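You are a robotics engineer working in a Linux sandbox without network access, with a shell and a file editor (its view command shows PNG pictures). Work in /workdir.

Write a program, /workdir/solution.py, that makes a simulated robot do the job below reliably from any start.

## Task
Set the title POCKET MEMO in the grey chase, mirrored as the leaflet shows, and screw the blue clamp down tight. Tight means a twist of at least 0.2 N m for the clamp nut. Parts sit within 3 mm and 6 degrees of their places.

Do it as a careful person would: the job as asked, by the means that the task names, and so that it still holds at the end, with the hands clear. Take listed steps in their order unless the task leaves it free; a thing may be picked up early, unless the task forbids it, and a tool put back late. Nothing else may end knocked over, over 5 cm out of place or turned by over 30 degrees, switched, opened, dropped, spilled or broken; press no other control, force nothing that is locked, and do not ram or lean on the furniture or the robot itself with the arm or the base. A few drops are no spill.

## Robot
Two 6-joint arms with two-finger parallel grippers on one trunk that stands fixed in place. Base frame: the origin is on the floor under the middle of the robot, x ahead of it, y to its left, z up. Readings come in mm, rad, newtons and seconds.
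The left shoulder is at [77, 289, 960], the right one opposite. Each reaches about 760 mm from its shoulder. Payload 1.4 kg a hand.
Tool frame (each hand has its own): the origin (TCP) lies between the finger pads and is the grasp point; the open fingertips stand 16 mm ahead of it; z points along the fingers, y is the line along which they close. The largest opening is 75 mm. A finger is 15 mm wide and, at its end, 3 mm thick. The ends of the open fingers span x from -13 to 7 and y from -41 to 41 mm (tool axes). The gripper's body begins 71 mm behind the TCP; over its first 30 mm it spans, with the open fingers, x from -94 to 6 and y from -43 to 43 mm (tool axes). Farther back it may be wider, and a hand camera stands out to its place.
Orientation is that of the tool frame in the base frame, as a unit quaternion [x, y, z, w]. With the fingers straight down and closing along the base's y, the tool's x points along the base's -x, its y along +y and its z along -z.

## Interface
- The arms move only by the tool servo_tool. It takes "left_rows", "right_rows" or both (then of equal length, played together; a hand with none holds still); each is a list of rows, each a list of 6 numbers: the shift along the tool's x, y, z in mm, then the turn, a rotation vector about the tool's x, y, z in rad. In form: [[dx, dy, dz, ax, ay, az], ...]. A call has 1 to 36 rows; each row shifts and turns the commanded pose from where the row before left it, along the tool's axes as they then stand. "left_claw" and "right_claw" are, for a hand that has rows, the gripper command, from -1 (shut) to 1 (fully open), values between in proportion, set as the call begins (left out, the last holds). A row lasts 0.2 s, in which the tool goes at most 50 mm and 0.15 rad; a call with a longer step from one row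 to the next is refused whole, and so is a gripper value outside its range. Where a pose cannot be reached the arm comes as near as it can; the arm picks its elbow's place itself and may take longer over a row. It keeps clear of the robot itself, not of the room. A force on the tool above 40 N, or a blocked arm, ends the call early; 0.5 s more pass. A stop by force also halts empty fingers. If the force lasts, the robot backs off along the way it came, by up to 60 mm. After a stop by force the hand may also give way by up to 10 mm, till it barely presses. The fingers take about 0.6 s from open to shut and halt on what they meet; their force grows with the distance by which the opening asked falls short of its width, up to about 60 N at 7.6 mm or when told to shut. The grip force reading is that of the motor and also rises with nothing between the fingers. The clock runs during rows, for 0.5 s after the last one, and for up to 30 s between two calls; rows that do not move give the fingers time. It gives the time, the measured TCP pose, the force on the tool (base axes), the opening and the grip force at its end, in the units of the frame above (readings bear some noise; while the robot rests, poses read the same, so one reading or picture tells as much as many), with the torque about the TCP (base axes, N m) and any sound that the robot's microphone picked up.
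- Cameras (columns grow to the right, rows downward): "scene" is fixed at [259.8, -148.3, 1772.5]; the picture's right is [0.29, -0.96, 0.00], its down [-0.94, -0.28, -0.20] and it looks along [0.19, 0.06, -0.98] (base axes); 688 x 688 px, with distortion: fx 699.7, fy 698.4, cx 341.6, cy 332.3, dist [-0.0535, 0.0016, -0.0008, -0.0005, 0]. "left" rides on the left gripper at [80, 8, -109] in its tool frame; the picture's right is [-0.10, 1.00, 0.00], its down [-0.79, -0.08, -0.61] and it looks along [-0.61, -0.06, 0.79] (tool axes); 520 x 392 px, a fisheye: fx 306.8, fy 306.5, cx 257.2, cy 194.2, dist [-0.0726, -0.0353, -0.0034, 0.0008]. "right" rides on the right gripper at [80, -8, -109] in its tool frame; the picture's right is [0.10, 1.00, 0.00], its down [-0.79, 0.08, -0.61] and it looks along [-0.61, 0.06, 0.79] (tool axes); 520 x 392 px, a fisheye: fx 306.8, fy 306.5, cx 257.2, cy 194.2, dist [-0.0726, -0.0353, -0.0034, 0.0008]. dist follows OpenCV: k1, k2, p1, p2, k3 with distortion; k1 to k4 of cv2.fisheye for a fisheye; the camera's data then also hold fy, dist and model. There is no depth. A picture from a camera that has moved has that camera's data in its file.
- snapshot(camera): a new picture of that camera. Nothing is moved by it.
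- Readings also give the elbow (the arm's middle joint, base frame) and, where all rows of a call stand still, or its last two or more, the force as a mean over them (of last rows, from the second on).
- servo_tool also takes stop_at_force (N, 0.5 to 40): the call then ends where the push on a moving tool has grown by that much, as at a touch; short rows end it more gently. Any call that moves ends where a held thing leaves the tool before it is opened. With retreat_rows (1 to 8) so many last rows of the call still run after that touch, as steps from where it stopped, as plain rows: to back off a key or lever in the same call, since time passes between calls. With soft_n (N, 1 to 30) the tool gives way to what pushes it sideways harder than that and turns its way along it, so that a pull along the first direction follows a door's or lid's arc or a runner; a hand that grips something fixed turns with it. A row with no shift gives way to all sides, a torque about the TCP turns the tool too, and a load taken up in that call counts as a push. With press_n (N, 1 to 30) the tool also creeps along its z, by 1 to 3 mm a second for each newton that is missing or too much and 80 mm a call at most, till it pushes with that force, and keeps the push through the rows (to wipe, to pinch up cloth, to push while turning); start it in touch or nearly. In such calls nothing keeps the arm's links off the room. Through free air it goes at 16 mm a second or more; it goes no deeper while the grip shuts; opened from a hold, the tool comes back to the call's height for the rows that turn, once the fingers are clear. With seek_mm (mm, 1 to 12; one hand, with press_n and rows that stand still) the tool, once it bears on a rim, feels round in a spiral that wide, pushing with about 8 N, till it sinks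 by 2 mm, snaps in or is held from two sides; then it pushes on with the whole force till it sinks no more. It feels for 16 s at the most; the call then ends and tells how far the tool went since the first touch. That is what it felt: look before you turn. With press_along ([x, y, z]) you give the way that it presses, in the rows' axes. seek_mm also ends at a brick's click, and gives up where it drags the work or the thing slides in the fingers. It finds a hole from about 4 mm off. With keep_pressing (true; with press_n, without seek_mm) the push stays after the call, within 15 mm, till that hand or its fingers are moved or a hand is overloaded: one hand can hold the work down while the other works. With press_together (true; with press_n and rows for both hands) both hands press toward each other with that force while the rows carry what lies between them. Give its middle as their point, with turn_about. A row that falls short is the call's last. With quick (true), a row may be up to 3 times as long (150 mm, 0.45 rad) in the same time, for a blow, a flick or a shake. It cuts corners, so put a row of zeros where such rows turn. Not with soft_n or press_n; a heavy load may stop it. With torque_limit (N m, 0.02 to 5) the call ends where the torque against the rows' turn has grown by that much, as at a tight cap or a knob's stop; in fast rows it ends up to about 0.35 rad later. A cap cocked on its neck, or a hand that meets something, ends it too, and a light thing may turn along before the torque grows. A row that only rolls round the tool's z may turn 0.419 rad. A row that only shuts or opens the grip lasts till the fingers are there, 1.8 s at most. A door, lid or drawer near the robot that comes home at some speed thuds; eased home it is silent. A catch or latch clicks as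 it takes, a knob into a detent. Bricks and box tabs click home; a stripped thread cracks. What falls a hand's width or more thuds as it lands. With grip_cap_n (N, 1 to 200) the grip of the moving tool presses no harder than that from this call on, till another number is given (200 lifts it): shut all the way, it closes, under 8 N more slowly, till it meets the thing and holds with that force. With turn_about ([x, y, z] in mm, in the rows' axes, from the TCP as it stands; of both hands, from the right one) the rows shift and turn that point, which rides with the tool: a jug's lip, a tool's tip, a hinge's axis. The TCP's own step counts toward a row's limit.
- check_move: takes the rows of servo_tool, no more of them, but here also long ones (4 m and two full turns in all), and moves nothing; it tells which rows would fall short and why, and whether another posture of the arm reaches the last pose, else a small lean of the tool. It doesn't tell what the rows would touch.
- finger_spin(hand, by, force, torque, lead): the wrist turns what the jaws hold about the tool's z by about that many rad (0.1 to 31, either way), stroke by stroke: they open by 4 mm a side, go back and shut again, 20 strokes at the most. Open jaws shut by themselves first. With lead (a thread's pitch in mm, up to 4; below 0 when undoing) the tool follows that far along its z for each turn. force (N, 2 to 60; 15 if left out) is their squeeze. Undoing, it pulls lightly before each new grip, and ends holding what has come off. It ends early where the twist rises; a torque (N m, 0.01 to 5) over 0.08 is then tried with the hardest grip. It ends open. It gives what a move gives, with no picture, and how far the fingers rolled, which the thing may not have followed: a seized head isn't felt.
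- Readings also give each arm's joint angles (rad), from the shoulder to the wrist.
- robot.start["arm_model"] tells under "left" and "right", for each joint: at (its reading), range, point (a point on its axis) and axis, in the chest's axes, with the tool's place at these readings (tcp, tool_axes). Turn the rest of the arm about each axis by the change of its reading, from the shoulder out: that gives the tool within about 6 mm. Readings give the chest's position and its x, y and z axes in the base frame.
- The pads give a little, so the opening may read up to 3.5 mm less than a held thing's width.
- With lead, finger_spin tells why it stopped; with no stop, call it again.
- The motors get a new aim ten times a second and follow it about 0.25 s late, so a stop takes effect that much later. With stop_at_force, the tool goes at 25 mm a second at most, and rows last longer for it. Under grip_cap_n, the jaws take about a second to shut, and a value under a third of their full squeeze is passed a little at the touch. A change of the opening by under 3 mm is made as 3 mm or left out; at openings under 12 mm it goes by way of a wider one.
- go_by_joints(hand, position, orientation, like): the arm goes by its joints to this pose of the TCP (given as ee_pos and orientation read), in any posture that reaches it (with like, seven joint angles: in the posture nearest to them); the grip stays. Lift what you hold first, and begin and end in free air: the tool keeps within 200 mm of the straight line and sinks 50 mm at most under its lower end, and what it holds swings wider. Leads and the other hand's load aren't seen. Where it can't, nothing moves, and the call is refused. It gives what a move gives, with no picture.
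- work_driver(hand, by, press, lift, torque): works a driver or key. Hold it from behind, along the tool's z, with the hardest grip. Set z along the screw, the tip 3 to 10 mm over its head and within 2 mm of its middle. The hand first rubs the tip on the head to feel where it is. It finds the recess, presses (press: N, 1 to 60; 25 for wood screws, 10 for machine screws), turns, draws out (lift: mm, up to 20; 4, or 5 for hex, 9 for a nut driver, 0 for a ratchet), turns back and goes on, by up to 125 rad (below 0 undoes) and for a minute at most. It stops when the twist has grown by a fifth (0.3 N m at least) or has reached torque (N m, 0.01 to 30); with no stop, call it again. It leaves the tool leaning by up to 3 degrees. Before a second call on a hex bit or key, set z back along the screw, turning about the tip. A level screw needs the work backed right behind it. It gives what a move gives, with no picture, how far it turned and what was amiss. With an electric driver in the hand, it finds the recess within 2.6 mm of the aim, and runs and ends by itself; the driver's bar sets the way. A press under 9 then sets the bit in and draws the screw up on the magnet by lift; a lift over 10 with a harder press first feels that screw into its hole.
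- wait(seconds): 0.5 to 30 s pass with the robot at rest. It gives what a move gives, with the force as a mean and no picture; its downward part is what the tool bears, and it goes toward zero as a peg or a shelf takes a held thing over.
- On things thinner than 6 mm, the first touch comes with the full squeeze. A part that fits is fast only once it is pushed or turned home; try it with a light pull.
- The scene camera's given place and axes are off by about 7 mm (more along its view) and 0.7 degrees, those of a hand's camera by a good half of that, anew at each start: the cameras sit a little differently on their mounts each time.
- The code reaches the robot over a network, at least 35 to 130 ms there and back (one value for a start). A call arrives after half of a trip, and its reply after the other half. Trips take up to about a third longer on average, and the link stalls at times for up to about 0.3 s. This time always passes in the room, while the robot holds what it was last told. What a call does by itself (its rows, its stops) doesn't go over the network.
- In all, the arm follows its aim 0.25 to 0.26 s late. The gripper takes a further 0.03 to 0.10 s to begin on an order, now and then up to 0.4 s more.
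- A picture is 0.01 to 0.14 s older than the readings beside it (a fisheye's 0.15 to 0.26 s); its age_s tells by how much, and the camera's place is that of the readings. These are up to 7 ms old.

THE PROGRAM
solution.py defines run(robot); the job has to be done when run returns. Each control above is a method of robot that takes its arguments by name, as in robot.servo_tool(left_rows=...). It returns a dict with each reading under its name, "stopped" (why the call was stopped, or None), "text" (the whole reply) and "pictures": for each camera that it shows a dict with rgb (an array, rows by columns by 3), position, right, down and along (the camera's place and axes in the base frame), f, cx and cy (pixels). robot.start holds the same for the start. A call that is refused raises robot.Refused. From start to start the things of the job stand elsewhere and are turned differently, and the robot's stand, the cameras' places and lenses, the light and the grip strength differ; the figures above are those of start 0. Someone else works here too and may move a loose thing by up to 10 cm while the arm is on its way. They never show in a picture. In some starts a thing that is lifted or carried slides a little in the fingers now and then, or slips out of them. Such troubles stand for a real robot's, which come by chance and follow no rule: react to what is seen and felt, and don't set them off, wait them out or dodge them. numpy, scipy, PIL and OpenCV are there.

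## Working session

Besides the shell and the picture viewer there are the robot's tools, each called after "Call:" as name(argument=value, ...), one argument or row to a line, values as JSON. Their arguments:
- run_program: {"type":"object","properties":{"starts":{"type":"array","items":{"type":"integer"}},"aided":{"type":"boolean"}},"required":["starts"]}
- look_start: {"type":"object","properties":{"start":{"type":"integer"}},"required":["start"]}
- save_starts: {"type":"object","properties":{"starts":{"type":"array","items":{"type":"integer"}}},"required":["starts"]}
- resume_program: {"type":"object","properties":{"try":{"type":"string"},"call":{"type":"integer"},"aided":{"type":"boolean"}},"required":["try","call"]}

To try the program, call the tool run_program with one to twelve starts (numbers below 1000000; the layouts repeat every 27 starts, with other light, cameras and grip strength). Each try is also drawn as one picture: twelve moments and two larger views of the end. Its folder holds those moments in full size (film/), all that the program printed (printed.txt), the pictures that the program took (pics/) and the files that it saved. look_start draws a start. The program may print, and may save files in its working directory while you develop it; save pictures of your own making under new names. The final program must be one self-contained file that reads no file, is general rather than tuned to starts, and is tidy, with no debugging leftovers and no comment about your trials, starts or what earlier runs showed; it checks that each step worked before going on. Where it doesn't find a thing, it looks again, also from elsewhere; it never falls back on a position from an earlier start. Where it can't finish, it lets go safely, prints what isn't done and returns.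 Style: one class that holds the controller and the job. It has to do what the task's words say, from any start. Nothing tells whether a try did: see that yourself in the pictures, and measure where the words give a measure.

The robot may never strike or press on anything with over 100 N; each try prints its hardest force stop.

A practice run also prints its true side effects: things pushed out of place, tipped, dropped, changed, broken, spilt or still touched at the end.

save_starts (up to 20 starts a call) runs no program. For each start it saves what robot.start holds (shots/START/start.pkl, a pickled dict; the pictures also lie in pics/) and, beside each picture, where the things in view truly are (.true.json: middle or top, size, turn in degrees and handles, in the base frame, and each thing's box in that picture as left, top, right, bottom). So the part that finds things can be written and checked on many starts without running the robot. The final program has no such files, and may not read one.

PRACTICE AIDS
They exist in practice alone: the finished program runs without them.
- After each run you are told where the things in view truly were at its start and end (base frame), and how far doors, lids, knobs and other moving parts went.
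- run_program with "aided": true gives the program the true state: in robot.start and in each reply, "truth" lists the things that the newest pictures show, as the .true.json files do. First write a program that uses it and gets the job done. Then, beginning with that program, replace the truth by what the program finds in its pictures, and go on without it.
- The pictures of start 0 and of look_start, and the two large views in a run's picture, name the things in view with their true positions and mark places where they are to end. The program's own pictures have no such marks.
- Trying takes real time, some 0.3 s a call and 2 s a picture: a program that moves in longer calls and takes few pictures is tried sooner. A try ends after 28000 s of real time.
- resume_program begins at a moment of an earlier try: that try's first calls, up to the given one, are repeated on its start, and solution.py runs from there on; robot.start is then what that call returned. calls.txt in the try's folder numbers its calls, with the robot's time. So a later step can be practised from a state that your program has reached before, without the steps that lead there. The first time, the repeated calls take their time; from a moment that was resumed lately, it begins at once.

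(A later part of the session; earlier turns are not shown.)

```bash
cd /workdir/dev; cat p0.py
```

```text
"""Sets the title POCKET MEMO in the chase and screws the clamp down.

Lengths are in mm, angles in rad, poses are 4 x 4 matrices in the base frame.
"""
from contextlib import suppress
from itertools import product
from types import SimpleNamespace as Record

import cv2
import numpy as np
from numpy import pi, radians
from numpy.linalg import inv, norm
from scipy import ndimage
from scipy.spatial.transform import Rotation

# ---------------------------------------------------------------- geometry

X, Y, Z = np.eye(3)


def rot(vector):
    """Rotation matrices of one or many rotation vectors."""
    vector = np.asarray(vector, float)
    return Rotation.from_rotvec(vector.reshape(-1, 3)).as_matrix().reshape(vector.shape + (3,))


def about(axis, angle):
    return rot(np.multiply.outer(angle, axis))


def frame(R=np.eye(3), p=(0, 0, 0)):
    p = np.asarray(p, float)
    T = np.zeros(np.broadcast_shapes(R.shape[:-2], p.shape[:-1]) + (4, 4))
    T[..., :3, :3], T[..., :3, 3], T[..., 3, 3] = R, p, 1
    return T


def carry(T, points):
    """Points of a frame, given in its parent; many frames give many sets of points."""
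    return np.asarray(points) @ np.swapaxes(T[..., :3, :3], -1, -2) + (T[..., None, :3, 3] if T.ndim > 2 else T[:3, 3])


def nudged(T, step):
    """The pose shifted, and turned about its own origin, along the parent's axes."""
    step = np.asarray(step, float)
    return frame(rot(step[..., 3:]) @ T[..., :3, :3], T[..., :3, 3] + step[..., :3])


def between(A, B):
    """The step that nudges A to B."""
    R = B[..., :3, :3] @ np.swapaxes(A[..., :3, :3], -1, -2)
    turn = Rotation.from_matrix(R.reshape(-1, 3, 3)).as_rotvec().reshape(R.shape[:-1])
    return np.concatenate([B[..., :3, 3] - A[..., :3, 3], turn], -1)


def shifted(T, shift):
    return frame(T[..., :3, :3], T[..., :3, 3] + shift)


def heading(vector):
    return np.arctan2(vector[..., 1], vector[..., 0])


def wrapped(angle, period=2 * pi):
    return (angle + period / 2) % period - period / 2


def grid(*axes):
    return np.stack(np.meshgrid(*axes, indexing='ij'), -1).astype(float)


def span(half, step):
    return np.arange(-round(half / step), round(half / step) + 1) * step


# ---------------------------------------------------------------- the arms

SIDE = {'left': 1, 'right': -1}
SHOULDER = {hand: np.array([60., 300 * side, 960]) for hand, side in SIDE.items()}
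UPPER_ARM, FOREARM, ELBOW_BEND, WRIST, TCP = 264, 252.24, .2401, 74, np.array([44, 0, 166.25])
DOWN = np.diag([-1., 1, -1])
LOWEST = np.array([-2.5, -1.53, .27, -1.53, -1.53, -2.055])
HIGHEST = np.array([2.5, 2.05, 3.05, 1.53, 1.53, 2.055])
STIFFNESS = np.array([80, 80, 80, 10, 10, 10]) * 1e3    # N mm / rad
FRICTION = np.array([6, 22, 16, 10, 8, 10]) * 1e-3      # how far a joint trails its command
LAG = np.array([0, 0, 0, .45, .45, .45])                # rows by which the wrist follows later than the arm
PLAY = np.array([2.2, 0, 0, 0, 1.8, 2.8]) * 1e-3        # lost at each change of direction, unseen by the readings
SLACK = np.array([1.6, 1.5, 1.2, 2.7, 1.7, 2.2]) * 1e-3  # what remains unknown of a joint in any one posture
FINGER = np.array([[5.5, 2.5, 16], [-8, 2.5, 16], [6.5, 7, -13], [-28, 7, -13], [6.5, 23, -51], [-62, 23, -51],
                   [6.5, 23, -70], [-94, 23, -70]])     # outer corners of a finger's cross sections
HULL = np.vstack([FINGER + 37.5 * Y, (FINGER + 37.5 * Y) * (1, -1, 1), [103, 0, -124], [80, 0, -107]])    # camera last
PLATE, POST = np.array([96, -98]), 95    # from a shoulder: front and top of the plate under it, and its own radius


def wrist_place(q):
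    """The wrist from the shoulder, for the joints: swing, shoulder, elbow, wrist pitch, wrist yaw, roll."""
    angles = np.cumsum(q[..., 1:4], -1) - (0, ELBOW_BEND, 0)
    out, up = 20 + np.sin(angles) @ (UPPER_ARM, FOREARM, WRIST), np.cos(angles) @ (UPPER_ARM, FOREARM, WRIST)
    return np.stack([out * np.cos(q[..., 0]), out * np.sin(q[..., 0]), up], -1)


def forward(hand, q):
    R = about(Z, q[..., 0]) @ about(Y, q[..., 1:4].sum(-1) - pi) @ about(X, q[..., 4]) @ about(Z, q[..., 5]) @ DOWN
    return frame(R, SHOULDER[hand] + wrist_place(q) + R @ TCP)


def inverse(hand, T):
    """Joints for a tool pose; out of reach the elbow comes out beyond its limit."""
    R = T[..., :3, :3]
    wrist = T[..., :3, 3] - R @ TCP - SHOULDER[hand]
    swing = heading(wrist)
    M = about(Z, -swing) @ R @ DOWN
    tilt = pi + np.arctan2(M[..., 0, 2], M[..., 2, 2])
    out = norm(wrist[..., :2], axis=-1) - 20 - WRIST * np.sin(tilt)
    up = wrist[..., 2] - WRIST * np.cos(tilt)
    cosine = (out ** 2 + up ** 2 - UPPER_ARM ** 2 - FOREARM ** 2) / (2 * UPPER_ARM * FOREARM)
    bend = np.arccos(np.clip(cosine, -1, 1))
    shoulder = np.arctan2(out, up) - np.arctan2(FOREARM * np.sin(bend), UPPER_ARM + FOREARM * np.cos(bend))
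    elbow = bend + ELBOW_BEND - np.maximum(cosine - 1, 0)
    return np.stack([swing, shoulder, elbow, tilt - shoulder - elbow, -np.arcsin(np.clip(M[..., 1, 2], -1, 1)),
                     np.arctan2(M[..., 1, 0], M[..., 1, 1])], -1)


def clearance(q):
    """How far the hand stays from the robot's body."""
    points = carry(forward('left', q), HULL) - SHOULDER['left']
    beyond = points[..., ::2] - PLATE
    plate = norm(np.maximum(beyond, 0), axis=-1) + np.minimum(beyond.max(-1), 0)
    return np.minimum(plate.min(-1) - 10, norm(points[..., -1, :2], axis=-1) - POST)


def leeway(q):
    """How far the joints stay from their limits, the elbow from straight and the hand from the body."""
    bend = q[..., 2] - ELBOW_BEND
    return np.minimum.reduce([np.minimum(q - LOWEST, HIGHEST - q)[..., [0, 1, 3, 4, 5]].min(-1),
                              .3 * bend * np.maximum(bend, .4) - .1 * (bend < 0), (clearance(q) - 18) / 150])


def drag(q):
    """How the joints' friction grows with the weight that they bear."""
    return np.array([1, norm(wrist_place(q)[:2]) / 400, 1, 1 + abs(np.sin(q[1:4].sum())), 1, 1])


def jacobian(hand, q):
    q = q[..., None, :]
    return np.swapaxes(between(forward(hand, q), forward(hand, q + 1e-4 * np.eye(6))), -1, -2) / 1e-4


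def tool_axes(yaw, pitch=0.):
    """Fingers down, the camera behind them as seen along yaw; pitch swings the fingertips ahead."""
    return about(Z, yaw) @ about(Y, -np.asarray(pitch)) @ DOWN


# ---------------------------------------------------------------- the parts

TABLE, BOARD = 740., 8.
DEPTH, TYPE_HEIGHT, RELIEF, STROKE, CAP = 17., 23., 1.9, 2.6, 6.5
NICK = -6.    # the height of the groove in the side that a letter's foot points to, from its middle
WIDTH = dict(P=12, O=14, C=13, K=13, E=12, T=12, M=16, R=12, F=11, spacer=9)


def arc(x, y, radius, start, end):
    return [(x + radius * np.cos(a), y + radius * np.sin(a)) for a in radians(np.linspace(start, end, 17))]


GLYPHS = dict(  # half width and strokes of the mirrored faces
    P=(5.3, [[(4, -7), (4, 7)], [(4, 5.2)] + arc(-1.05, 2.25, 2.95, 90, 270) + [(4, -.7)]]),
    O=(6.5, [arc(0, 0, 5.2, 0, 360)]),
    C=(5.6, [arc(-.9, 0, 5.2, -125, 125)]),
    K=(6.2, [[(4.8, -7), (4.8, 7)], [(3.8, -1.3), (-5, 7)], [(.5, 1), (-5.6, -7)]]),
    E=(5.15, [[(3.85, -7), (3.85, 7)], [(4, 5.2), (-6, 5.2)], [(4, 0), (-2.9, 0)], [(4, -5.2), (-6, -5.2)]]),
    T=(5.5, [[(0, -7), (0, 5)], [(-6, 5.2), (6, 5.2)]]),
    M=(7.3, [[(-6, -7), (-6, 7)], [(6, -7), (6, 7)], [(-5.6, 7), (0, -3.2), (5.6, 7)]]),
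    R=(5.5, [[(4.2, -7), (4.2, 7)], [(4, 5.2)] + arc(-1.25, 2.25, 2.95, 90, 270) + [(4, -.7)],
             [(-.6, -1), (-4.6, -7)]]),
    F=(4.85, [[(3.55, -7), (3.55, 7)], [(4, 5.2), (-6, 5.2)], [(4, -.2), (-2.7, -.2)]]))


def glyph_image(letter, scale=10):
    """The glyph on a 24 mm square, indexed by x and y."""
    half, strokes = GLYPHS[letter]
    image = np.zeros((24 * scale + 1,) * 2, np.uint8)
    for stroke in strokes:
        corners = np.round((np.array(stroke)[:, ::-1] + 12) * scale).astype(np.int32)
        cv2.polylines(image, [corners], False, 1, round(STROKE * scale) - 1)
    return image * (abs(grid(*[span(12, 1 / scale)] * 2)) <= (half, CAP)).all(-1).astype(np.float32)


def glyph_bank(yaws):
    """Sample points, and for each letter and yaw the weights and the normalised pattern there."""
    points = grid(span(10, 1), span(10, 1), [0]).reshape(-1, 3)
    points = points[norm(points, axis=1) < 10.1]
    local = (points @ about(Z, yaws))[..., :2]
    weights, patterns = [], []
    for letter in GLYPHS:
        image = cv2.GaussianBlur(glyph_image(letter), (0, 0), 7)
        pattern = ndimage.map_coordinates(image, np.moveaxis((local + 12) * 10, -1, 0), order=1)
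        weight = np.clip((np.array([WIDTH[letter], DEPTH]) / 2 + .3 - abs(local)).min(-1), .04, 1)
        weight /= weight.sum(1, keepdims=True)
        pattern -= (weight * pattern).sum(1, keepdims=True)
        weights.append(weight)
        patterns.append(weight * pattern / np.sqrt((weight * pattern ** 2).sum(1, keepdims=True)))
    return Record(points=points, yaws=yaws, weights=np.float32(weights), patterns=np.float32(patterns))


BANK = glyph_bank(radians(np.arange(0, 360, 7.5)))


def glyph_match(samples):
    """Correlation and contrast of sampled brightness with every letter at every yaw."""
    weights, patterns = (a.reshape(-1, a.shape[-1]).T for a in (BANK.weights, BANK.patterns))
    samples = samples - samples.mean(-1, keepdims=True)
    spread = np.sqrt(np.maximum(samples ** 2 @ weights - (samples @ weights) ** 2, 0) + 4)
    shape = samples.shape[:-1] + BANK.weights.shape[:2]
    return (samples @ patterns / spread).reshape(shape), spread.reshape(shape)


# ---------------------------------------------------------------- pictures

CORNER, CELLS = np.array([170., -640.]), (600, 1280)   # the mapped part of the table, 1 mm a cell


def lens(view, angle):
    k, square = view.dist, angle * angle
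    return angle * (1 + square * (k[0] + square * (k[1] + square * (k[2] + square * k[3]))))


def project(view, points, T=None):
    """Pixels of points given in the base frame, or in the frame T."""
    points = carry(inv(view.pose) if T is None else inv(view.pose) @ T, points)
    radius = np.hypot(points[..., 0], points[..., 1]) + 1e-9
    scale = lens(view, np.minimum(np.arctan2(radius, points[..., 2]), 1.25)) / radius
    return points[..., :2] * scale[..., None] * view.focal + view.centre


def sample(image, pixels, border=cv2.BORDER_REPLICATE):
    places = np.float32(pixels).reshape(-1, pixels.shape[-2], 2)
    return cv2.remap(image, places, None, cv2.INTER_LINEAR, borderMode=border).reshape(pixels.shape[:-1] + image.shape[2:])


def clear(view, pixels):
    """Whether these pixels show the room, not the fingers or the picture's rim."""
    return sample(view.free, pixels, cv2.BORDER_CONSTANT) > .5


def in_the_open(view, points, margin):
    """Whether the boards and the clutter leave these points in sight, by this margin."""
    if view.ground is None:
        return True
    rays = view.pose[:3, 3] - points
    ways = points + rays / norm(rays, axis=1, keepdims=True) * np.geomspace(1.5, 35, 9)[:, None, None]
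    return (ways[..., 2] - margin > TABLE + np.minimum(lookup(view.ground.height, ways), 20)).all(0)


def free_pixels(view, tool, opening, margin):
    """Mask of what the hand leaves open; tool is the tool's pose in the base frame."""
    rows, columns = view.rgb.shape[:2]
    hidden = np.zeros((rows, columns), np.uint8)
    for side in (1, -1):
        for i in (0, 2, 4):
            outer = FINGER[i:i + 4]
            corners = (np.vstack([outer, outer * (1, 0, 1)]) + Y * opening / 2) * (1, side, 1)
            cv2.fillConvexPoly(hidden, cv2.convexHull(np.int32(project(view, corners, tool).round())), 1)
    hidden[int(view.centre[1] + .26 * view.focal[1]):] = 1
    hidden = cv2.dilate(hidden, cv2.getStructuringElement(cv2.MORPH_ELLIPSE, (2 * margin + 1,) * 2))
    inside = norm((grid(range(rows), range(columns))[..., ::-1] - view.centre) / view.focal, axis=-1) < .86
    return np.float32(np.pad((inside & (hidden == 0))[2:-2, 2:-2], 2))


def hide(view, thing):
    """Leaves a part out of all further fits in the view."""
    for box in SHAPES[thing.kind].boxes:
        outer = project(view, corners(box + [[-1.5], [1.5]]), thing.pose)
        cv2.fillConvexPoly(view.free, cv2.convexHull(np.int32(outer.round())), 0)
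    view.field = None


def from_above(view, height):
    """The picture laid flat on a level plane, and how many pixels fall on a mm there."""
    points = grid(*[CORNER[i] + np.arange(1.5, CELLS[i], 4) for i in (0, 1)], [height])[:, :, 0]
    ray = view.pose[:3, 3] - points
    detail = view.focal[0] * ray[..., 2] / (ray ** 2).sum(-1)
    pixels, detail = (cv2.resize(np.float32(a), CELLS[::-1]) for a in (project(view, points), detail))
    return sample(view.rgb, pixels), detail * clear(view, pixels)


def peaks(image, gap, least, most):
    """Cells of the strongest local maxima, one of each tie."""
    image = image + np.linspace(0, 1e-6, image.size).reshape(image.shape)
    cells = np.argwhere((image > least) & (image >= cv2.dilate(image, np.ones((gap, gap)))))
    return cells[np.argsort(-image[tuple(cells.T)])[:most]]


def read_letters(view, height):
    """The glyphs that face up at about this height, each as its letter, its pose from the camera and a score."""
    picture, detail = from_above(view, height)
    red = np.float32(picture[..., 0])
    strokes = cv2.morphologyEx(cv2.GaussianBlur(red, (0, 0), .6), cv2.MORPH_TOPHAT, np.ones((5, 5)))
    gaps = cv2.morphologyEx(cv2.GaussianBlur(red, (0, 0), .6), cv2.MORPH_BLACKHAT, np.ones((9, 9)))
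    usable = cv2.erode(detail, np.ones((13, 13))) > .5
    busy = np.sqrt(cv2.GaussianBlur(strokes, (0, 0), 4) * cv2.GaussianBlur(gaps, (0, 0), 4)) * usable
    found = []
    offsets = grid(span(4, 1), span(4, 1)).reshape(-1, 2)
    for cell in peaks(busy, 11, 5, 40):
        scores, _ = glyph_match(sample(red, (cell + offsets[:, None] + BANK.points[:, :2])[..., ::-1]))
        if scores.max() < .55:
            continue
        cells = cell + offsets[scores.max((1, 2)).argmax()] + offsets / 4
        scores, spread = glyph_match(sample(red, (cells[:, None] + BANK.points[:, :2])[..., ::-1]))
        best = place, letter, yaw = np.unravel_index(scores.argmax(), scores.shape)
        if scores[best] > .7 and spread[best] > 8:
            pose = frame(about(Z, BANK.yaws[yaw]), [*(CORNER + cells[place]), height])
            found.append(Record(kind=list(GLYPHS)[letter], local=inv(view.pose) @ pose, score=scores[best], view=view))
    return found
```

```bash
cd /workdir/dev; cat p1.py; cat tail.py
```

```text
# ---------------------------------------------------------------- edge models

def inside(boxes, points):
    return ((points[:, None] > boxes[:, 0]) & (points[:, None] < boxes[:, 1])).all(2).any(1)


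def creases(boxes, step):
    """Rows of point, direction, two face normals and bright side, along the edges of joined boxes."""
    rows = []
    for low, high in boxes:
        for axis in range(3):
            along, u, v = np.roll(np.eye(3), -axis, 0)
            count = max(2, round((high - low) @ along / step))
            shares = grid((np.arange(count) + .5) / count, [0, 1], [0, 1]).reshape(-1, 3) @ [along, u, v]
            points = low + shares * (high - low)
            filled = sum(inside(boxes, points + .05 * (i * u + j * v)) for i in (-1, 1) for j in (-1, 1))
            rows += [np.r_[point, along, np.zeros(9)] for point in points[filled % 2 == 1]]
    return rows


def circle(centre, radius, step, top, side):
    """The same for a level circle, whose top and side faces look up or down, out or in."""
    outward = about(Z, np.linspace(0, 2 * pi, round(2 * pi * radius / step), endpoint=False)) @ X
    return [np.r_[centre + radius * out, np.cross(Z, out), top * Z, side * out if side else top * Z, 0, 0, 0]
            for out in outward]


def outline(letter, height):
    """The same for a glyph."""
    image = glyph_image(letter)
    slope = np.stack(np.gradient(cv2.GaussianBlur(image, (0, 0), 4)) + (0 * image,), -1)
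    rows = []
    for contour in cv2.findContours(np.uint8(image), cv2.RETR_LIST, cv2.CHAIN_APPROX_NONE)[0]:
        for j, i in contour[::13, 0]:
            inward = slope[i, j] / norm(slope[i, j])
            rows.append(np.r_[i / 10 - 12, j / 10 - 12, height, np.cross(Z, inward), Z, Z, inward])
    return rows


def shape(boxes, rows):
    boxes, rows = np.array(boxes, float), np.array(rows)
    bounds = np.array([boxes[:, 0].min(0), boxes[:, 1].max(0)])
    return Record(boxes=boxes, bounds=bounds, high=bounds[1], rows=rows, points=rows[:, :3],
                  along=rows[:, 3:6], faces=rows[:, 6:12].reshape(-1, 2, 3), bright=rows[:, 12:])


def block_shape(width, height, relief, letter=None):
    half = np.array([width, DEPTH - .2, height]) / 2
    body = np.array([[-half, half - relief * Z]])
    model = shape(body, creases(body, 2) + (outline(letter, height / 2) if letter else []))
    model.bounds[1] = half
    return model


FLOOR = 14.    # the chase's frame lies on its floor, this high above the table, with x toward the end wall
RAIL, WALL, SLOT, STUD = 12., 71.1, 15.8, np.array([-56.5, 0, 16])
CHASE = np.array([[[-83, -35.9, -12], [82.3, 35.9, 0]], [[WALL, -34.4, 0], [82.3, 34.4, RAIL]],
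                  [[-20.5, 25.3, 0], [WALL, 34.4, RAIL]], [[-20.5, -34.4, 0], [WALL, -25.3, RAIL]],
                  [[-3.4, -6.35, 0], [WALL, 6.35, RAIL]]])
CLAMP = np.array([[[20, -24, -10], [32, 24, 10]], [[-32, -13.9, -10], [20, 13.9, -5.3]]])
BOARDS = np.array([[[-77, -75, 0], [77, 75, BOARD]], [[-78, 75, 0], [78, 80, 12]], [[-78, -80, 0], [78, -75, 12]]])
HOLE = np.array([-18., 0, -5.3])
NUT_RADIUS, NUT_HEIGHT = 12.75, 13.


def nut_shape():
    """A knurled disc on a low collar, which stays hidden."""
    halves, top = np.array([[12, 4, 0], [9, 9, 0], [4, 12, 0]]) + Z * NUT_HEIGHT / 2, Z * NUT_HEIGHT / 2
    model = shape(np.stack([3 * Z - halves, halves], 1), circle(top, NUT_RADIUS, 2, 1, 1)
                  + circle(3 * Z - top, NUT_RADIUS, 2, -1, 1) + circle(top, 3.1, 1.5, 1, 0))
    model.bounds[0] = -model.high
    return model


def fingers_shape():
    """The outline of the open fingers as their camera sees it."""
    lines = (((6.5, 2, 15), (6.5, 7, -13), Y, 14), ((6.5, 7, -13), (6.5, 20.3, -45), Y, 12),
             ((6.5, .2, 16), (-8, .2, 16), -Y, 4), ((-8, .2, 16), (-40, .2, -30), -Y, 14),
             ((6.5, .3, 13.8), (6.5, 1.5, 13.8), Z, 2))
    rows = [np.r_[point + 37.5 * Y, np.subtract(end, start) / norm(np.subtract(end, start)), np.zeros(6), bright]
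            * np.tile((1, side, 1), 5) for side in (1, -1) for start, end, bright, count in lines
            for point in np.linspace(start, end, count + 2)[1:-1]]
    return shape([np.zeros((2, 3))], rows)


SHAPES = {letter: block_shape(WIDTH[letter], TYPE_HEIGHT, RELIEF, letter) for letter in GLYPHS}
SHAPES.update(spacer=block_shape(WIDTH['spacer'], 20, 0), block=block_shape(13, TYPE_HEIGHT, RELIEF), nut=nut_shape(),
              empty=shape([*CHASE, [[-78, -31, -FLOOR], [78, 31, -12]]], creases(CHASE, 3)),
              board=shape(BOARDS, creases(BOARDS, 7)), fingers=fingers_shape(),
              clamp=shape(CLAMP, creases(CLAMP, 2.5) + circle(HOLE, 3.3, 1.5, 1, 0)))


def model_chase(seated):
    """Brings the chase's model up to date with the parts in it, and that of its edges that run across."""
    parts = [(SHAPES['empty'], 0 * Z)] + [(SHAPES[thing.kind], thing.seat[:3, 3]) for thing in seated if thing.kind != 'nut']
    boxes = np.vstack([model.boxes + place for model, place in parts])
    rows = np.vstack([model.rows + np.pad(place, (0, 12)) for model, place in parts])
    SHAPES.update(chase=shape(boxes, rows), ends=shape(boxes, rows[abs(rows[:, 4]) > .7]))


def blocked(boxes, eye, points):
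    """Whether the boxes hide the points from the eye."""
    rays = (points - eye)[:, None] + 1e-9
    near, far = (boxes[:, 0] + .2 - eye) / rays, (boxes[:, 1] - .2 - eye) / rays
    enter, leave = np.minimum(near, far).max(2), np.maximum(near, far).min(2)
    return ((enter < leave) & (enter < 1) & (leave > 0)).any(1)


def edges_in_view(view, kind, pose, others=()):
    """Which edge points of a part show, their pixels, the edges' normals there and their bright side."""
    model = SHAPES[kind]
    eye = carry(inv(pose), view.pose[:3, 3])
    rays = eye - model.points
    shown = (model.faces * rays[:, None]).sum(2).max(1) >= .25 * norm(rays, axis=1) * model.bright.any(1) * model.faces.any((1, 2))
    shown &= ~blocked(model.boxes, eye, model.points) & in_the_open(view, carry(pose, model.points), -1.5)
    for other in others:
        T = inv(other.pose) @ pose
        shown &= ~blocked(SHAPES[other.kind].boxes, carry(T, eye), carry(T, model.points))
    pixels, ahead, lighter = project(view, model.points + .1 * np.stack([0 * model.along, model.along, model.bright]), pose)
    length = norm(ahead - pixels, axis=1)
    shown &= clear(view, pixels) & (length > .03)
    normals = (ahead - pixels)[shown, ::-1] * (-1, 1) / length[shown, None]
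    return shown, pixels[shown], normals, np.sign(((lighter - pixels)[shown] * normals).sum(1))


def edge_field(view):
    """Edge strength, with the doubled direction of the gradient as its phase."""
    if view.field is None:
        smooth = cv2.GaussianBlur(view.tone, (0, 0), .7)
        gradient = (cv2.Sobel(smooth, cv2.CV_32F, 1, 0) + 1j * cv2.Sobel(smooth, cv2.CV_32F, 0, 1)) / 8
        doubled = (gradient ** 2).sum(2)
        field = doubled / (abs(doubled) + 50) * view.free
        field = np.float32(np.dstack([field.real, field.imag]))
        view.field = field - cv2.GaussianBlur(field, (0, 0), 4)
    return view.field


def sweep(views, kind, pose, turns, shifts, others=(), every=1, axis=Z):
    """Edge support for a part turned about the axis and shifted: its sum, and the points that count."""
    total, count = np.zeros((2, len(turns), len(shifts)))
    for view in views:
        for i, turn in enumerate(turns):
            turned = nudged(pose, np.r_[0, 0, 0, turn * axis])
            shown, pixels, normals, _ = edges_in_view(view, kind, turned, others)
            if shown.sum() < 8:
                continue
            points = carry(turned, SHAPES[kind].points[shown][::every])
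            pixels, normals = pixels[::every], normals[::every]
            slopes = project(view, points + np.eye(3)[:, None]) - pixels
            found = sample(edge_field(view), pixels + np.tensordot(shifts, slopes, 1), cv2.BORDER_CONSTANT)
            phase = np.stack([normals[:, 0] ** 2 - normals[:, 1] ** 2, 2 * normals.prod(1)], 1)
            total[i] += found.reshape(len(shifts), -1) @ np.float32(phase.ravel())
            count[i] += len(pixels)
    return total, count


def nearest_edges(view, pixels, normals, bright, reach):
    """Offsets along the normals to the likeliest edge, and its steepness."""
    steps = span(reach + 1, .5)
    places = pixels[:, None] + normals[:, None] * steps[:, None]
    profile = sum(sample(view.tone, places + (normals[:, None, ::-1] * (side, -side))) for side in (-1, 0, 1)) / 3
    change = profile[:, 2:] - profile[:, :-2]
    slope = np.where(bright[:, None] == 0, norm(change, axis=2), np.maximum(change.sum(2) * bright[:, None], 0) / 1.7)
    before, at, after = slope[:, :-2], slope[:, 1:-1], slope[:, 2:]
    merit = np.sqrt(at) * ((at >= before) & (at >= after)) * np.exp(-(steps[2:-2] / reach) ** 2)
    best = np.arange(len(pixels)), merit.argmax(1)
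    vertex = (before - after)[best] / np.minimum((before - 2 * at + after)[best], -1e-6) / 4
    return steps[2:-2][best[1]] + np.clip(vertex, -.5, .5), at[best] * (merit[best] > 0)


def misfit(mark, pose):
    """How far the marked edges lie from the part at this pose, and how that changes with a nudge."""
    points = carry(pose, mark.points)
    pixels = project(mark.view, points + np.array([0 * X, X, Y, Z])[:, None] * .1)
    push = ((pixels[1:] - pixels[0]) * mark.normals).sum(2).T / .1
    return ((mark.pixels - pixels[0]) * mark.normals).sum(1), np.hstack([push, np.cross(points - pose[:3, 3], push)])


def refine(views, kind, guess, spread, others=(), reaches=(3, 2, 2, 1.5)):
    """Fits a part's edges in the views; spread holds the likely nudges of the guess as its columns."""
    amounts, pose, marks = np.zeros(spread.shape[1]), guess, []
    for reach in reaches:
        marks = []
        for view in views:
            shown, pixels, normals, bright = edges_in_view(view, kind, pose, others)
            if shown.sum() >= 12:
                offsets, slope = nearest_edges(view, pixels, normals, bright, reach)
                marks.append(Record(view=view, shown=shown, points=SHAPES[kind].points[shown], normals=normals,
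                                    pixels=pixels + normals * offsets[:, None], strength=slope ** 2 / (slope ** 2 + 30)))
        if not marks:
            return Record(kind=kind, pose=guess, marks=[], score=0, count=0)
        linear, start = [misfit(mark, pose) for mark in marks], amounts
        for _ in range(4):
            matrix, vector = np.eye(len(amounts)), 0
            for mark, (gap, change) in zip(marks, linear):
                change = change @ spread
                mark.weights = mark.strength / (1 + ((gap - change @ (amounts - start)) / (.45 * reach)) ** 2) ** 2
                weighted = change.T * mark.weights * min(.7, 50 / (mark.weights.sum() + 1e-9))
                matrix, vector = matrix + weighted @ change, vector + weighted @ (gap + change @ start)
            amounts = np.linalg.solve(matrix, vector)
        pose = nudged(guess, spread @ amounts)
    weights = np.concatenate([mark.weights for mark in marks])
    return Record(kind=kind, pose=pose, marks=marks, score=weights.mean(), count=len(weights))


def loose(across, height, tilt, turn):
    """The spread of a pose: mm across and in height, degrees of tilt and of turn."""
    return np.diag([across, across, height, *radians([tilt, tilt, turn])])


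# ---------------------------------------------------------------- the hands' true places

# Likely size of an arm's errors: six joint zeros, two wrist flexes, the shoulder's place and lean.
ERRORS = np.array([.003, .003, .003, .04, .025, .03, .009, .005, 2, 2, 2, .003, .003])


def true_tool(hand, q, errors):
    """Where the tool truly is when the joints stand at q."""
    tilt = q[..., 1:4].sum(-1)
    wrist = about(Z, q[..., 0]) @ about(Y, tilt - pi)
    weight = (np.cross(Z, forward(hand, q)[..., :3, :3] @ (TCP - (35, 0, 90)))[..., None, :] @ wrist)[..., 0, :]
    loads = np.stack([(weight[..., 1] + WRIST * np.sin(tilt)) / 150, weight[..., 0] / 80], -1)
    shoulder = (np.sin(q[..., 1]) + np.sin(q[..., 1] + q[..., 2] - ELBOW_BEND) + loads[..., 0] / 2) / 2
    q = q + errors[..., :6]
    q[..., 0] -= .26 * errors[..., 4]    # the readings are zeroed at the fingertips, so wrist errors come offset
    q[..., 1] += .011 * shoulder
    q[..., 2] += .0034
    q[..., 3:5] += (errors[..., 6:8] + (.024, .012)) * loads
    place = SHOULDER[hand] + errors[..., 8:11] + 238 * errors[..., 3:4] * X - Z
    lean = rot((errors[..., 11:] - (0, .013)) @ np.eye(3)[:2])
    return frame(lean, place) @ shifted(forward(hand, q), -SHOULDER[hand])


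def solve(arm, T):
    """The joints that truly bring the arm's tool to the pose; they are beyond their limits where none do."""
    q = inverse(arm.hand, T)
    for _ in range(4):
        q = np.clip(q, LOWEST, HIGHEST)
        q = inverse(arm.hand, T @ inv(true_tool(arm.hand, q, arm.errors)) @ forward(arm.hand, q))
    return q


# ---- development logging
import pickle, time, traceback, functools
np.set_printoptions(precision=1, suppress=True, linewidth=200)
LOG, OUT, ST = [], open('dev.txt', 'w'), Record(plain={'servo_tool': '', 'go_by_joints': ''}, t=0, n=0, pic=0, depth=0, truth=None, t0=time.time(), me=None)
def say(*a): print('%5.0f p%03d ' % (ST.t, ST.pic) + ' ' * ST.depth + ' '.join(map(str, a)), file=OUT, flush=True)
def pp(T): return '(%.1f %.1f %.1f y%.1f t%.1f)' % (*T[:3, 3], np.degrees(heading(T[:3, 0])), np.degrees(np.arccos(np.clip(abs(T[2, 2]), 0, 1))))
def dd(d): return '[%.1f %.1f %.1f|%.1f %.1f %.1f]' % (*d[:3], *np.degrees(d[3:]))
def true_of(pose):
    c = [t for t in ST.truth or [] if 'centre' in t and norm(np.array(t['centre'][:2]) - pose[:2, 3]) < 12 and 'board' not in t['name']]
    return ' T:%s %s y%d t%d' % (c[0]['name'][:8], (np.array(c[0]['centre']) - pose[:3, 3]).round(1), c[0]['yaw'], c[0]['tilt']) if c else ''
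def slim(x):
    if isinstance(x, Record): return Record(**{k: slim(v) for k, v in vars(x).items() if k not in ('marks', 'grip', 'rgb', 'tone', 'field', 'free', 'change', 'ground')})
    if isinstance(x, list): return [slim(v) for v in x]
    return x.copy() if isinstance(x, np.ndarray) else x
class Spy:
    def __init__(s, r):
        s.r = r; s.start = dict(r.start); s.Refused = r.Refused
        if len(s.start.get('pictures') or ()) < 2:
            s.start = dict(r.wait(seconds=.5)); s.start['pictures'] = {h: r.snapshot(camera=h)['pictures'][h] for h in SIDE}; ST.pic = 2
    def __getattr__(s, name):
        def f(**k):
            r = getattr(s.r, name)(**k); ST.n += 1; ST.t = r.get('clock', ST.t); ST.last = r if 'clock' in r else ST.last
            if name == 'snapshot': ST.pic += 1; ST.truth = r.get('truth')
            extra = '|'.join(l for l in r['text'].split('\n') if not l.startswith(('left_', 'right_', 'chest', 'left j', 'right j', 'clock', 'truth', 'stops so')))
            if name not in ('snapshot', 'wait', 'check_move') and extra.strip('|') and ST.plain.setdefault(name, extra if name in ('servo_tool', 'go_by_joints') else '') != extra:
                say('SAYS', name, {a: b for a, b in k.items() if 'rows' not in a and a not in ('position', 'orientation')} or '', extra)
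            return r
        return f
def wrap(name, before=None, after=None):
    g = getattr(Typesetter, name, None)
    if g is None: return
    def f(s, *a, **k):
        t = before and before(s, *a, **k)
        if t: say(name, t)
        ST.depth += 1
        try: r = g(s, *a, **k)
        finally: ST.depth -= 1
        if after: say(name, after(s, r, *a, **k))
        return r
    setattr(Typesetter, name, f)
def snapped(s, v, arm): LOG.append(('view', ST.pic, slim(v), slim(s.things), ST.truth)); return v
_snap = Typesetter.snap
Typesetter.snap = lambda s, arm: snapped(s, _snap(s, arm), arm)
_search = search
def search(*a, **k): ST.fit = _search(*a, **k); return ST.fit
_require = require
def require(c, t):
    if not c: say('TROUBLE', t, 'lastfit %.2f/%d' % (ST.fit.score, ST.fit.count) if hasattr(ST, 'fit') else ''); LOG.append(('trouble', ST.pic, t))
    _require(c, t)
def found(s, r, views, near):
    LOG.append(('survey', ST.pic, slim(views), slim(s.things), Record(**{k: slim(v) if k == 'chase' else np.float16(v) if v.dtype == float else v for k, v in vars(s.ground).items()}), slim(s.arms)))
    return ' '.join('%s%s' % (t.kind, pp(t.pose).split(' t')[0] + ('L)' if abs(t.pose[2, 2]) < .9 else ')')) for t in s.things if t.seat is None) + ' call %d' % ST.n
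wrap('find_all', after=found)
wrap('track', after=lambda s, r, v, t, *a, **k: LOG.append(('fit', ST.pic, slim(r))) or '%s %.2f/%d %s%s' % (t.kind, r.score, r.count, pp(r.pose), true_of(r.pose)))
wrap('check_grip', after=lambda s, r, v: LOG.append(('fit', ST.pic, slim(r))) or '%.2f/%d w%.1f at %s pitch %.1f%s' % (r.score, r.count, v.arm.opening, v.arm.carried[:3, 3], np.degrees(np.arctan2(v.arm.carried[0, 2], -v.arm.carried[2, 2])), true_of(r.pose)))
wrap('glide', before=lambda s, arm, *g, **k: setattr(ST, 'q0', arm.q), after=lambda s, r, arm, *goals, **k: LOG.append(('glide', ST.pic, arm.hand, ST.q0, arm.q, arm.command, k.get('free', True), arm.load, solve(arm, goals[-1]))) or 'miss %s%s' % (dd(between(s.tool(arm), goals[-1])), ' load %.1f' % arm.load if arm.load else ''))
wrap('twist', after=lambda s, r, arm, roll, tips, pace: '%.2f tq %.2f trail %.0f w %.1f' % (roll, r, (arm.command - arm.q)[5] * 1e3, arm.opening))
wrap('take', before=lambda s, g, t: '%s %s %s tool %s open %d cost %.1f call %d' % (t.kind, g.arm.hand, pp(t.pose), pp(g.tool), g.opening, getattr(g, 'cost', 0), ST.n))
wrap('put', before=lambda s, arm, tool: pp(tool))
wrap('move_chase', before=lambda s, w: 'lift %d to %s' % (w.lift, pp(w.tools[-1])))
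wrap('fill', before=lambda s, k, seat: '%s ======== call %d' % (k, ST.n))
wrap('confirm', after=lambda s, r, t, seat: '%s OFF %s' % (t.kind, dd(between(seat, t.seat))))
wrap('identify', after=lambda s, r, t: t.kind)
wrap('steer', after=lambda s, r, arm, *p, **k: 'to %s lack %s' % (np.array(p[-1]), r))
wrap('sight', after=lambda s, r, arm: dd(between(np.eye(4), r)))
wrap('screw_down', before=lambda s, seat: '======== call %d' % ST.n)
_nick = nick_depth
def nick_depth(v, pose, side): r = _nick(v, pose, side); say('nick side %d depth %.3f detail %.2f' % (side, r, facing(v, pose, (0, side * 8.5, -6), side * Y))); return r
def run(robot):
    me = ST.me = Typesetter(Spy(robot))
    try: DEV(me)
    except Exception: say(traceback.format_exc())
    finally:
        say('END real %.0f s cpu %.0f calls %d' % (time.time() - ST.t0, time.process_time(), ST.n), [(a.leads * 1e3).round() for a in me.arms])
        pickle.dump(LOG, open('log.pkl', 'wb'))
ATTEMPTS = 9
def print(*a, **k):
    import builtins, sys
    if 'file' in k: return builtins.print(*a, **k)
    if sys.exc_info()[0] not in (None, RuntimeError): say('TROUBLE CRASH', traceback.format_exc())
    say('PRINT', *a)
def DEV(me): me.work()
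```

```bash
cd /workdir/dev; cat p4.py
```

```text
# ---------------------------------------------------------------- planning grips

MARGINS = (1, 3, 6, 10)                 # sideways room that a hand may be left
PITCHES = radians([-39, 45])            # beyond these the hand's body or camera meets the table
STRETCH = radians(51)                   # the pitch that is still possible where nothing else reaches
HOVER = 38.                             # how far above its goal a hand stops to look
SOFTEST = 5.8                           # mm / N; in a softer posture the chase's weight blocks the arm
HANDLES = dict(clamp=CLAMP[0], chase=np.array([[-3.4, -6.35, 0], [19.4, 6.35, RAIL]]))


def handle(kind):
    """The box by which a part is gripped."""
    return HANDLES.get(kind, SHAPES[kind].bounds)


def twins(thing):
    """The turns that leave a part as it is."""
    flips = rot(pi * np.array([0 * Z, Z, X, Y]))
    if thing.kind == 'nut':
        return frame((about(Z, radians(np.arange(0, 360, 15)))[:, None] @ flips[::2]).reshape(-1, 3, 3))
    return frame(flips[:4 if thing.kind == 'spacer' else 2 if thing.kind == 'O' and abs(thing.nick) < 1 else 1])


def levelled(pose):
    """The pose laid on its nearest face."""
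    R = pose[..., :3, :3]
    axis = abs(R[..., 2:, :]).argmax(-1)[..., None]
    up = np.take_along_axis(R * np.sign(R[..., 2:, :]), axis, -1)[..., 0]
    turn = np.cross(up, Z)
    return nudged(pose, np.concatenate([0 * turn, turn / np.sinc(np.arccos(np.minimum(up[..., 2:], 1)) / pi)], -1))


def relief(ground, things):
    """The heights to clear, widened by each of the margins."""
    height = ground.height.astype(np.float32)
    for thing in things:
        for box in SHAPES[thing.kind].boxes if thing.kind in HANDLES else [handle(thing.kind)]:
            np.maximum(height, carry(thing.pose, corners(box))[:, 2].max() - TABLE, out=height, where=footprint(thing.pose, box))
    return np.stack([cv2.dilate(height, disc(margin)) for margin in MARGINS], -1) + TABLE


def hand_points(opening, width):
    """Points on the hand's outside, and on the way that its fingers close."""
    points = []
    for z in (16, 11, 5, -3, -13, -22, -31, -41, -51, -61, -70):
        (flat, thick, _), (flare, _, _) = ([np.interp(-z, -side[:, 2], column) for column in side.T]
                                           for side in (FINGER[::2], FINGER[1::2]))
        across = [width / 2, opening / 2, opening / 2 + thick]
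        points.append(grid(np.linspace(flare, flat, int((flat - flare) / 8) + 2), np.r_[across, np.negative(across)], [z]))
    points += [grid(np.arange(-96, 10, 8), span(48, 8), [-69]), grid([-97], span(48, 8), [-57, -85, -101, -130]),
               grid([64, 80, 97], span(24, 8), [-92, -109, -126])]
    return np.vstack([part.reshape(-1, 3) for part in points])


def room(heights, poses, points):
    """For each pose of these points, how many of the margins they keep."""
    batches = (carry(batch, points) for batch in np.array_split(poses, len(poses) // 200 + 1))
    return np.concatenate([(batch[..., 2:] > lookup(heights, batch) + 1).all(1).sum(1) for batch in batches])


def reach(arm, poses):
    """The leeway that the arm has at the poses and above them."""
    return np.minimum(leeway(solve(arm, poses)), leeway(solve(arm, shifted(poses, HOVER * Z))))


def softness(arm, q):
    """How many mm a newton of load pulls the tool off its command."""
    slopes = jacobian(arm.hand, q)[..., :3, :]
    return norm((slopes * slopes[..., 2:, :] / STIFFNESS).sum(-1), axis=-1)


def futility(tools, failed):
    """The cost of grips that are like some that have failed."""
    return sum(3 * (norm(between(tool, tools) * (1, 1, 1, 90, 90, 90), axis=-1) < 15) for tool in failed)


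def unease(leeways, rooms):
    """The cost of working near the joints' limits or near other things."""
    return np.where(leeways > .03, .1 / np.maximum(leeways, .03), np.inf) + np.array([np.inf, 3, 1, .3, 0])[rooms]


def grip_pose(kind, pose, yaw, pitch, depth, ahead=0.):
    """The tool's pose that has the fingertips this deep below the top of the part's handle."""
    box, R = handle(kind), tool_axes(yaw, pitch)
    place = carry(pose, box.mean(0) + 2.5 * Z * (abs(pose[2, 2]) < .7)) - R[..., 2] * 11 - (R[..., 0].T * ahead).T
    place[..., 2] = extent(kind, pose)[1] - depth - (R[..., 2, :] @ (FINGER[:2] * (1, 0, 1)).T).min(-1)
    return frame(R, place)


def setting_grip(kind):
    """The tool's pose on a part for setting it: over its hole, or above the rails and just behind its leading face."""
    width, _, height = np.ptp(SHAPES[kind].bounds, axis=0)
    if kind == 'clamp':
        return shifted(grip_pose(kind, np.eye(4), pi, 0, height + .5), X * (HOLE[0] - CLAMP[0, :, 0].mean()))
    if kind == 'nut':
        return grip_pose(kind, np.eye(4), pi, 0, height - 3)
    return grip_pose(kind, np.eye(4), pi, 0, height - RAIL - .7, max(9 - width / 2, 1))


def setting_width(kind):
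    return np.ptp(SHAPES[kind].boxes[-1, :, 1]) if kind == 'clamp' else np.ptp(SHAPES[kind].bounds[:, 1])


def setting_grips(arm, thing, poses, heights, failed):
    """For each upright pose of a part, its best grip for setting and the cost of that."""
    width, poses = setting_width(thing.kind), poses[:, None] @ twins(thing)
    tools = levelled(poses) @ setting_grip(thing.kind)
    leeways = np.where(poses[..., 2, 2] > .985, reach(arm, tools), 0)
    rooms = np.zeros(leeways.shape, int)
    rooms[leeways > .03] = room(heights, shifted(tools[leeways > .03], 3 * Z * (thing.kind == 'clamp')), hand_points(width + 16, width))
    costs = unease(leeways, rooms) + futility(tools, failed)
    best = np.arange(len(poses)), costs.argmin(1)
    return tools[best], costs[best]


def grips(arm, thing, heights, failed):
    """The best way for the arm to take the part from each side, with the pitch that would then right it."""
    found, box, upright = [], handle(thing.kind), twins(thing)
    sides = [(pose, 1) for pose in thing.pose @ upright if pose[2, 2] > 0] if thing.kind == 'nut' else [
        (max(thing.pose @ upright, key=lambda pose: pose[2, 2]), axis) for axis in range(3)]
    for pose, axis in sides:
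        slant = pose[2, axis]
        if abs(slant) > (.1 if thing.kind == 'nut' else .42) or (thing.kind == 'chase' and axis != 1):
            continue
        squeeze = np.r_[0, 0, 0, slant * np.cross(Z, pose[:3, axis])]
        pose = nudged(pose, squeeze)
        width, height = np.ptp(box[:, axis]), abs(pose[2, :3]) @ np.ptp(box, axis=0)
        for closing in [pose[:3, axis]] if thing.kind == 'nut' else [pose[:3, axis], -pose[:3, axis]]:
            yaw = heading(np.cross(closing, Z))
            twists = dict(nut=[0], chase=span(16, 8)).get(thing.kind, span(24, 12))
            twist, pitch, depth, ahead = grid(radians(twists), [*np.linspace(*PITCHES, 15), STRETCH],
                                              np.linspace(min(height - 2.5, 13), 6.5, 3), [0, -3, 3, -7]).reshape(-1, 4).T
            squares, middle = grip_pose(thing.kind, pose, yaw, pitch, depth, ahead), carry(pose, box.mean(0))
            tools = frame(about(pose[:3, 0] if thing.kind == 'chase' else Z, twist), middle) @ shifted(squares, -middle)
            leeways, costs, openings = reach(arm, tools), np.full(len(tools), np.inf), np.zeros(len(tools))
            near = np.flatnonzero(leeways > .03)
            for extra in (13,) if thing.kind == 'chase' else (22, 15, 9):
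                cost = unease(leeways[near], room(heights, tools[near], hand_points(width + extra, width))) + (22 - extra) / 8
                openings[near[cost < costs[near]]] = width + extra
                costs[near] = np.minimum(costs[near], cost)
            costs += pitch ** 2 + 3 * (pitch == STRETCH) + 20 * twist ** 2 + 15 / depth + ahead ** 2 / 9 + 30 * slant ** 2
            costs += futility(tools, failed)
            if thing.kind == 'chase':
                costs += 2 * np.maximum(softness(arm, solve(arm, tools)) - 4, 0) ** 2 + 20 * (leeways < .065) + 200 * twist ** 2
            ends = [pose, pose @ upright[2]] if thing.kind == 'spacer' and pose[2, 2] < .7 else [pose]
            rightings = [-np.arctan2(closing @ np.cross(end[:3, 2], Z), end[2, 2]) for end in ends if axis != 2]
            rightings = [turn for one in rightings for turn in ((pi / 2, -pi / 2) if abs(one) > 2.4 else (one,))]
            for righting in rightings + [0] * int(pose[2, 2] < .7):
                left = abs(np.clip(pitch + righting, *PITCHES) - pitch - righting)
                total = costs + np.where(left < radians(13), 30 * left ** 2, np.inf)
                best = total.argmin()
                if np.isfinite(total[best]):
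                    found.append(Record(arm=arm, tool=tools[best], opening=openings[best], width=width, cost=total[best],
                                        carried=inv(squares[best]) @ nudged(thing.pose, squeeze),
                                        pitch=np.clip(pitch[best] + righting, *PITCHES)))
    return found


def free_spots(kind, ground, heights, keep_out, near):
    """Roomy places on the bare table with their costs, the nearest first."""
    free = ground.bare & ~keep_out & (heights[..., 0] <= TABLE)
    gap = cv2.distanceTransform(np.uint8(np.pad(free[1:], ((1, 0), (0, 0)))), cv2.DIST_L2, 5)
    spots = grid(np.arange(240, 640, 28), span(448, 28), [TABLE]).reshape(-1, 3)
    spots = spots[lookup(gap, spots) > norm(SHAPES[kind].high) + 14]
    costs = norm(spots[:, :2] - near, axis=1) / 100 + 60 / lookup(gap, spots)
    return spots[np.argsort(costs)], np.sort(costs)


def set_down(grip, thing, spots, heights, setter, failed):
    """The best place to put a part that is held so: ready for the setter's grip, or else lying across its arm."""
    handy = np.flatnonzero(norm((spots[0] - SHOULDER[grip.arm.hand])[:, :2], axis=1) < 540)[:60]
    places, place_costs = (np.repeat(values[handy], 15, 0) for values in spots)
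    yaws = heading(places - SHOULDER[grip.arm.hand]) + np.tile(np.linspace(-2.1, 2.1, 15), len(handy))
    tools = frame(tool_axes(yaws, grip.pitch))
    poses = tools @ grip.carried
    shifts = places - poses[:, :3, 3]
    shifts[:, 2] = TABLE - extent(thing.kind, poses[0])[0]
    tools, poses = shifted(tools, shifts), levelled(shifted(poses, shifts))
    leeways = reach(grip.arm, tools)
    near = np.flatnonzero(leeways > .06)
    if not len(near):
        return None
    tools, poses = tools[near], poses[near]
    rooms = room(heights, shifted(tools, 3 * Z * (thing.kind == 'clamp')), hand_points(grip.width + 12, grip.width))
    costs = place_costs[near] + unease(leeways[near], rooms) + 11 * (1 - (poses[0] @ twins(thing))[:, 2, 2].max())
    costs += np.minimum(2 * setting_grips(setter, thing, poses, heights, failed)[1], 9)
    costs += 3 * (poses[:, :3, 2] * about(Z, heading(poses[:, :3, 3] - SHOULDER[setter.hand]))[..., 0]).sum(1) ** 2
    best = costs.argmin()
    return Record(tool=tools[best], pose=poses[best], cost=costs[best]) if np.isfinite(costs[best]) else None


# ---------------------------------------------------------------- planning the chase's place

KNURL = 10.         # the fingertips' height in the chase when they turn the nut, clear of the clamp's tongue
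STROKE_END = 1.7    # how far the hand rolls either way on the nut


def seats():
    """The parts with their poses in the chase, in the leaflet's order."""
    for y, row in ((SLOT, 'POCKET'), (-SLOT, ['spacer', *'MEMO', 'spacer'])):
        for kind, end in zip(row, WALL - np.cumsum([WIDTH[kind] for kind in row])):
            yield kind, frame(p=(end + WIDTH[kind] / 2, y, SHAPES[kind].high[2]))
    yield 'clamp', frame(p=(STUD[0] - HOLE[0], 0, SHAPES['clamp'].high[2]))
    yield 'nut', frame(p=(*STUD[:2], np.ptp(CLAMP[1, :, 2]) + NUT_HEIGHT / 2))


def on_stud(arm, stud, rolls):
    """Tool poses with the fingertips about this point of the stud."""
    R = tool_axes(heading(stud - SHOULDER[arm.hand]) + rolls)
    return frame(R, stud + 1.5 * R[..., 0] + FINGER[0, 2] * Z)


def awkwardness(arm, poses):
    """How ill the arm works at a chase that lies so; it does best with the end wall facing its shoulder."""
    out = poses[..., :3, 3] - SHOULDER[arm.hand]
    askew = wrapped(heading(-poses[..., :3, 0]) - heading(out))
    tools = np.concatenate([poses[..., None, :, :] @ [seat @ setting_grip(kind) for kind, seat in list(seats())[::6]],
                            on_stud(arm, carry(poses, [[*STUD[:2], KNURL]]), np.array([-STROKE_END, STROKE_END]))], -3)
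    cramp = np.maximum(.1 - leeway(solve(arm, tools)).min(-1), 0)
    return (askew / .35) ** 2 + (np.maximum(abs(norm(out[..., :2], axis=-1) - 345) - 25, 0) / 20) ** 2 + (cramp / .025) ** 2


def on_bare_table(ground, poses, margin):
    """Whether a chase at these poses has that much bare table round it."""
    body = grid(*[np.linspace(-half, half, 15) for half in CHASE[0, 1, :2] + margin], [0]).reshape(-1, 3)
    return lookup(ground.bare, carry(poses, body)).all(-1)


def in_the_way(pieces, poses):
    """The pieces that a chase at one of these poses would come too near to."""
    return [piece for piece in pieces if (abs(carry(inv(poses), piece.pose[:3, 3])[..., :2])
                                          < CHASE[0, 1, :2] + norm(SHAPES[piece.kind].high[:2]) + 14).all(-1).any()]


def sites(arms, ground, pieces):
    """Places for the chase, each with its cost and the pieces that stand in the way."""
    for arm in arms:
        swing, out, askew = grid(radians(np.arange(-25, 61, 4)), np.arange(290, 411, 15), span(3, .2)).reshape(-1, 3).T
        swing = swing * -SIDE[arm.hand]
        places = SHOULDER[arm.hand] * (1, 1, 0) + about(Z, swing)[..., 0] * out[:, None] + (TABLE + FLOOR) * Z
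        poses = frame(about(Z, swing + askew + pi), places)
        poses = poses[on_bare_table(ground, poses, 12)]
        for pose, cost in zip(poses, awkwardness(arm, poses)):
            blockers = in_the_way(pieces, pose)
            yield Record(pose=pose, blockers=blockers, cost=cost + 1.5 * len(blockers))


def haul(holds, chase, places, heights):
    """The best way to carry the chase to one of the sites, clear of all; None if there is none."""
    body, start, best = grid(span(90, 9), span(43, 8.6), [0]).reshape(-1, 3), levelled(chase.pose), None
    holds = [grip for grip in holds if softness(grip.arm, solve(grip.arm, grip.tool)) < SOFTEST]
    for site in sorted(places, key=lambda site: site.cost):
        if best and site.cost > best.cost - 3:
            break
        step = between(start, site.pose)
        for grip, turn in product(holds, (step[5], step[5] - np.sign(step[5]) * 2 * pi)):
            poses = nudged(start, np.linspace(0, 1, 25)[:, None] * np.r_[step[:2], 0, 0, 0, turn])
            lift = lookup(heights[..., -1], carry(poses, body)).max() - TABLE + 20
            cost = site.cost + grip.cost + lift / 20 + norm(step[:2]) / 150 + abs(turn) / 3
            if not best or cost < best.cost:
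                tools = poses @ inv(start) @ grip.tool
                path = solve(grip.arm, shifted(tools, lift * Z))
                if min(leeway(path).min(), reach(grip.arm, tools[-1])) > .05 and softness(grip.arm, path).max() < SOFTEST:
                    best = Record(grip=grip, tools=tools, lift=lift, end=site.pose, blockers=site.blockers, cost=cost)
    return best


def tug(holds, chase, ground, pieces):
    """The best way to draw a chase that lies too far out to be lifted nearer over the table; None if there is none."""
    start, ways = levelled(chase.pose), []
    for grip, swerve, length in product(holds, span(1.2, .15), range(50, 131, 20)):
        inward = about(Z, heading(SHOULDER[grip.arm.hand] - start[:3, 3]) + swerve)[:, 0]
        poses = shifted(start, np.outer(np.linspace(0, length, 9), inward))
        tools = poses @ inv(start) @ grip.tool
        path, blockers = solve(grip.arm, tools), in_the_way(pieces, poses[3:])
        first, last = softness(grip.arm, path[[0, -1]])
        if on_bare_table(ground, poses[1:], 1).all() and leeway(path).min() > .03 and last < first - .4:
            cost = grip.cost / 4 + 5 * max(last, 4.5) + 1.5 * len(blockers)
            ways.append(Record(grip=grip, tools=tools, lift=0, end=poses[-1], blockers=blockers, cost=cost))
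    return min(ways, key=lambda way: way.cost, default=None)
```

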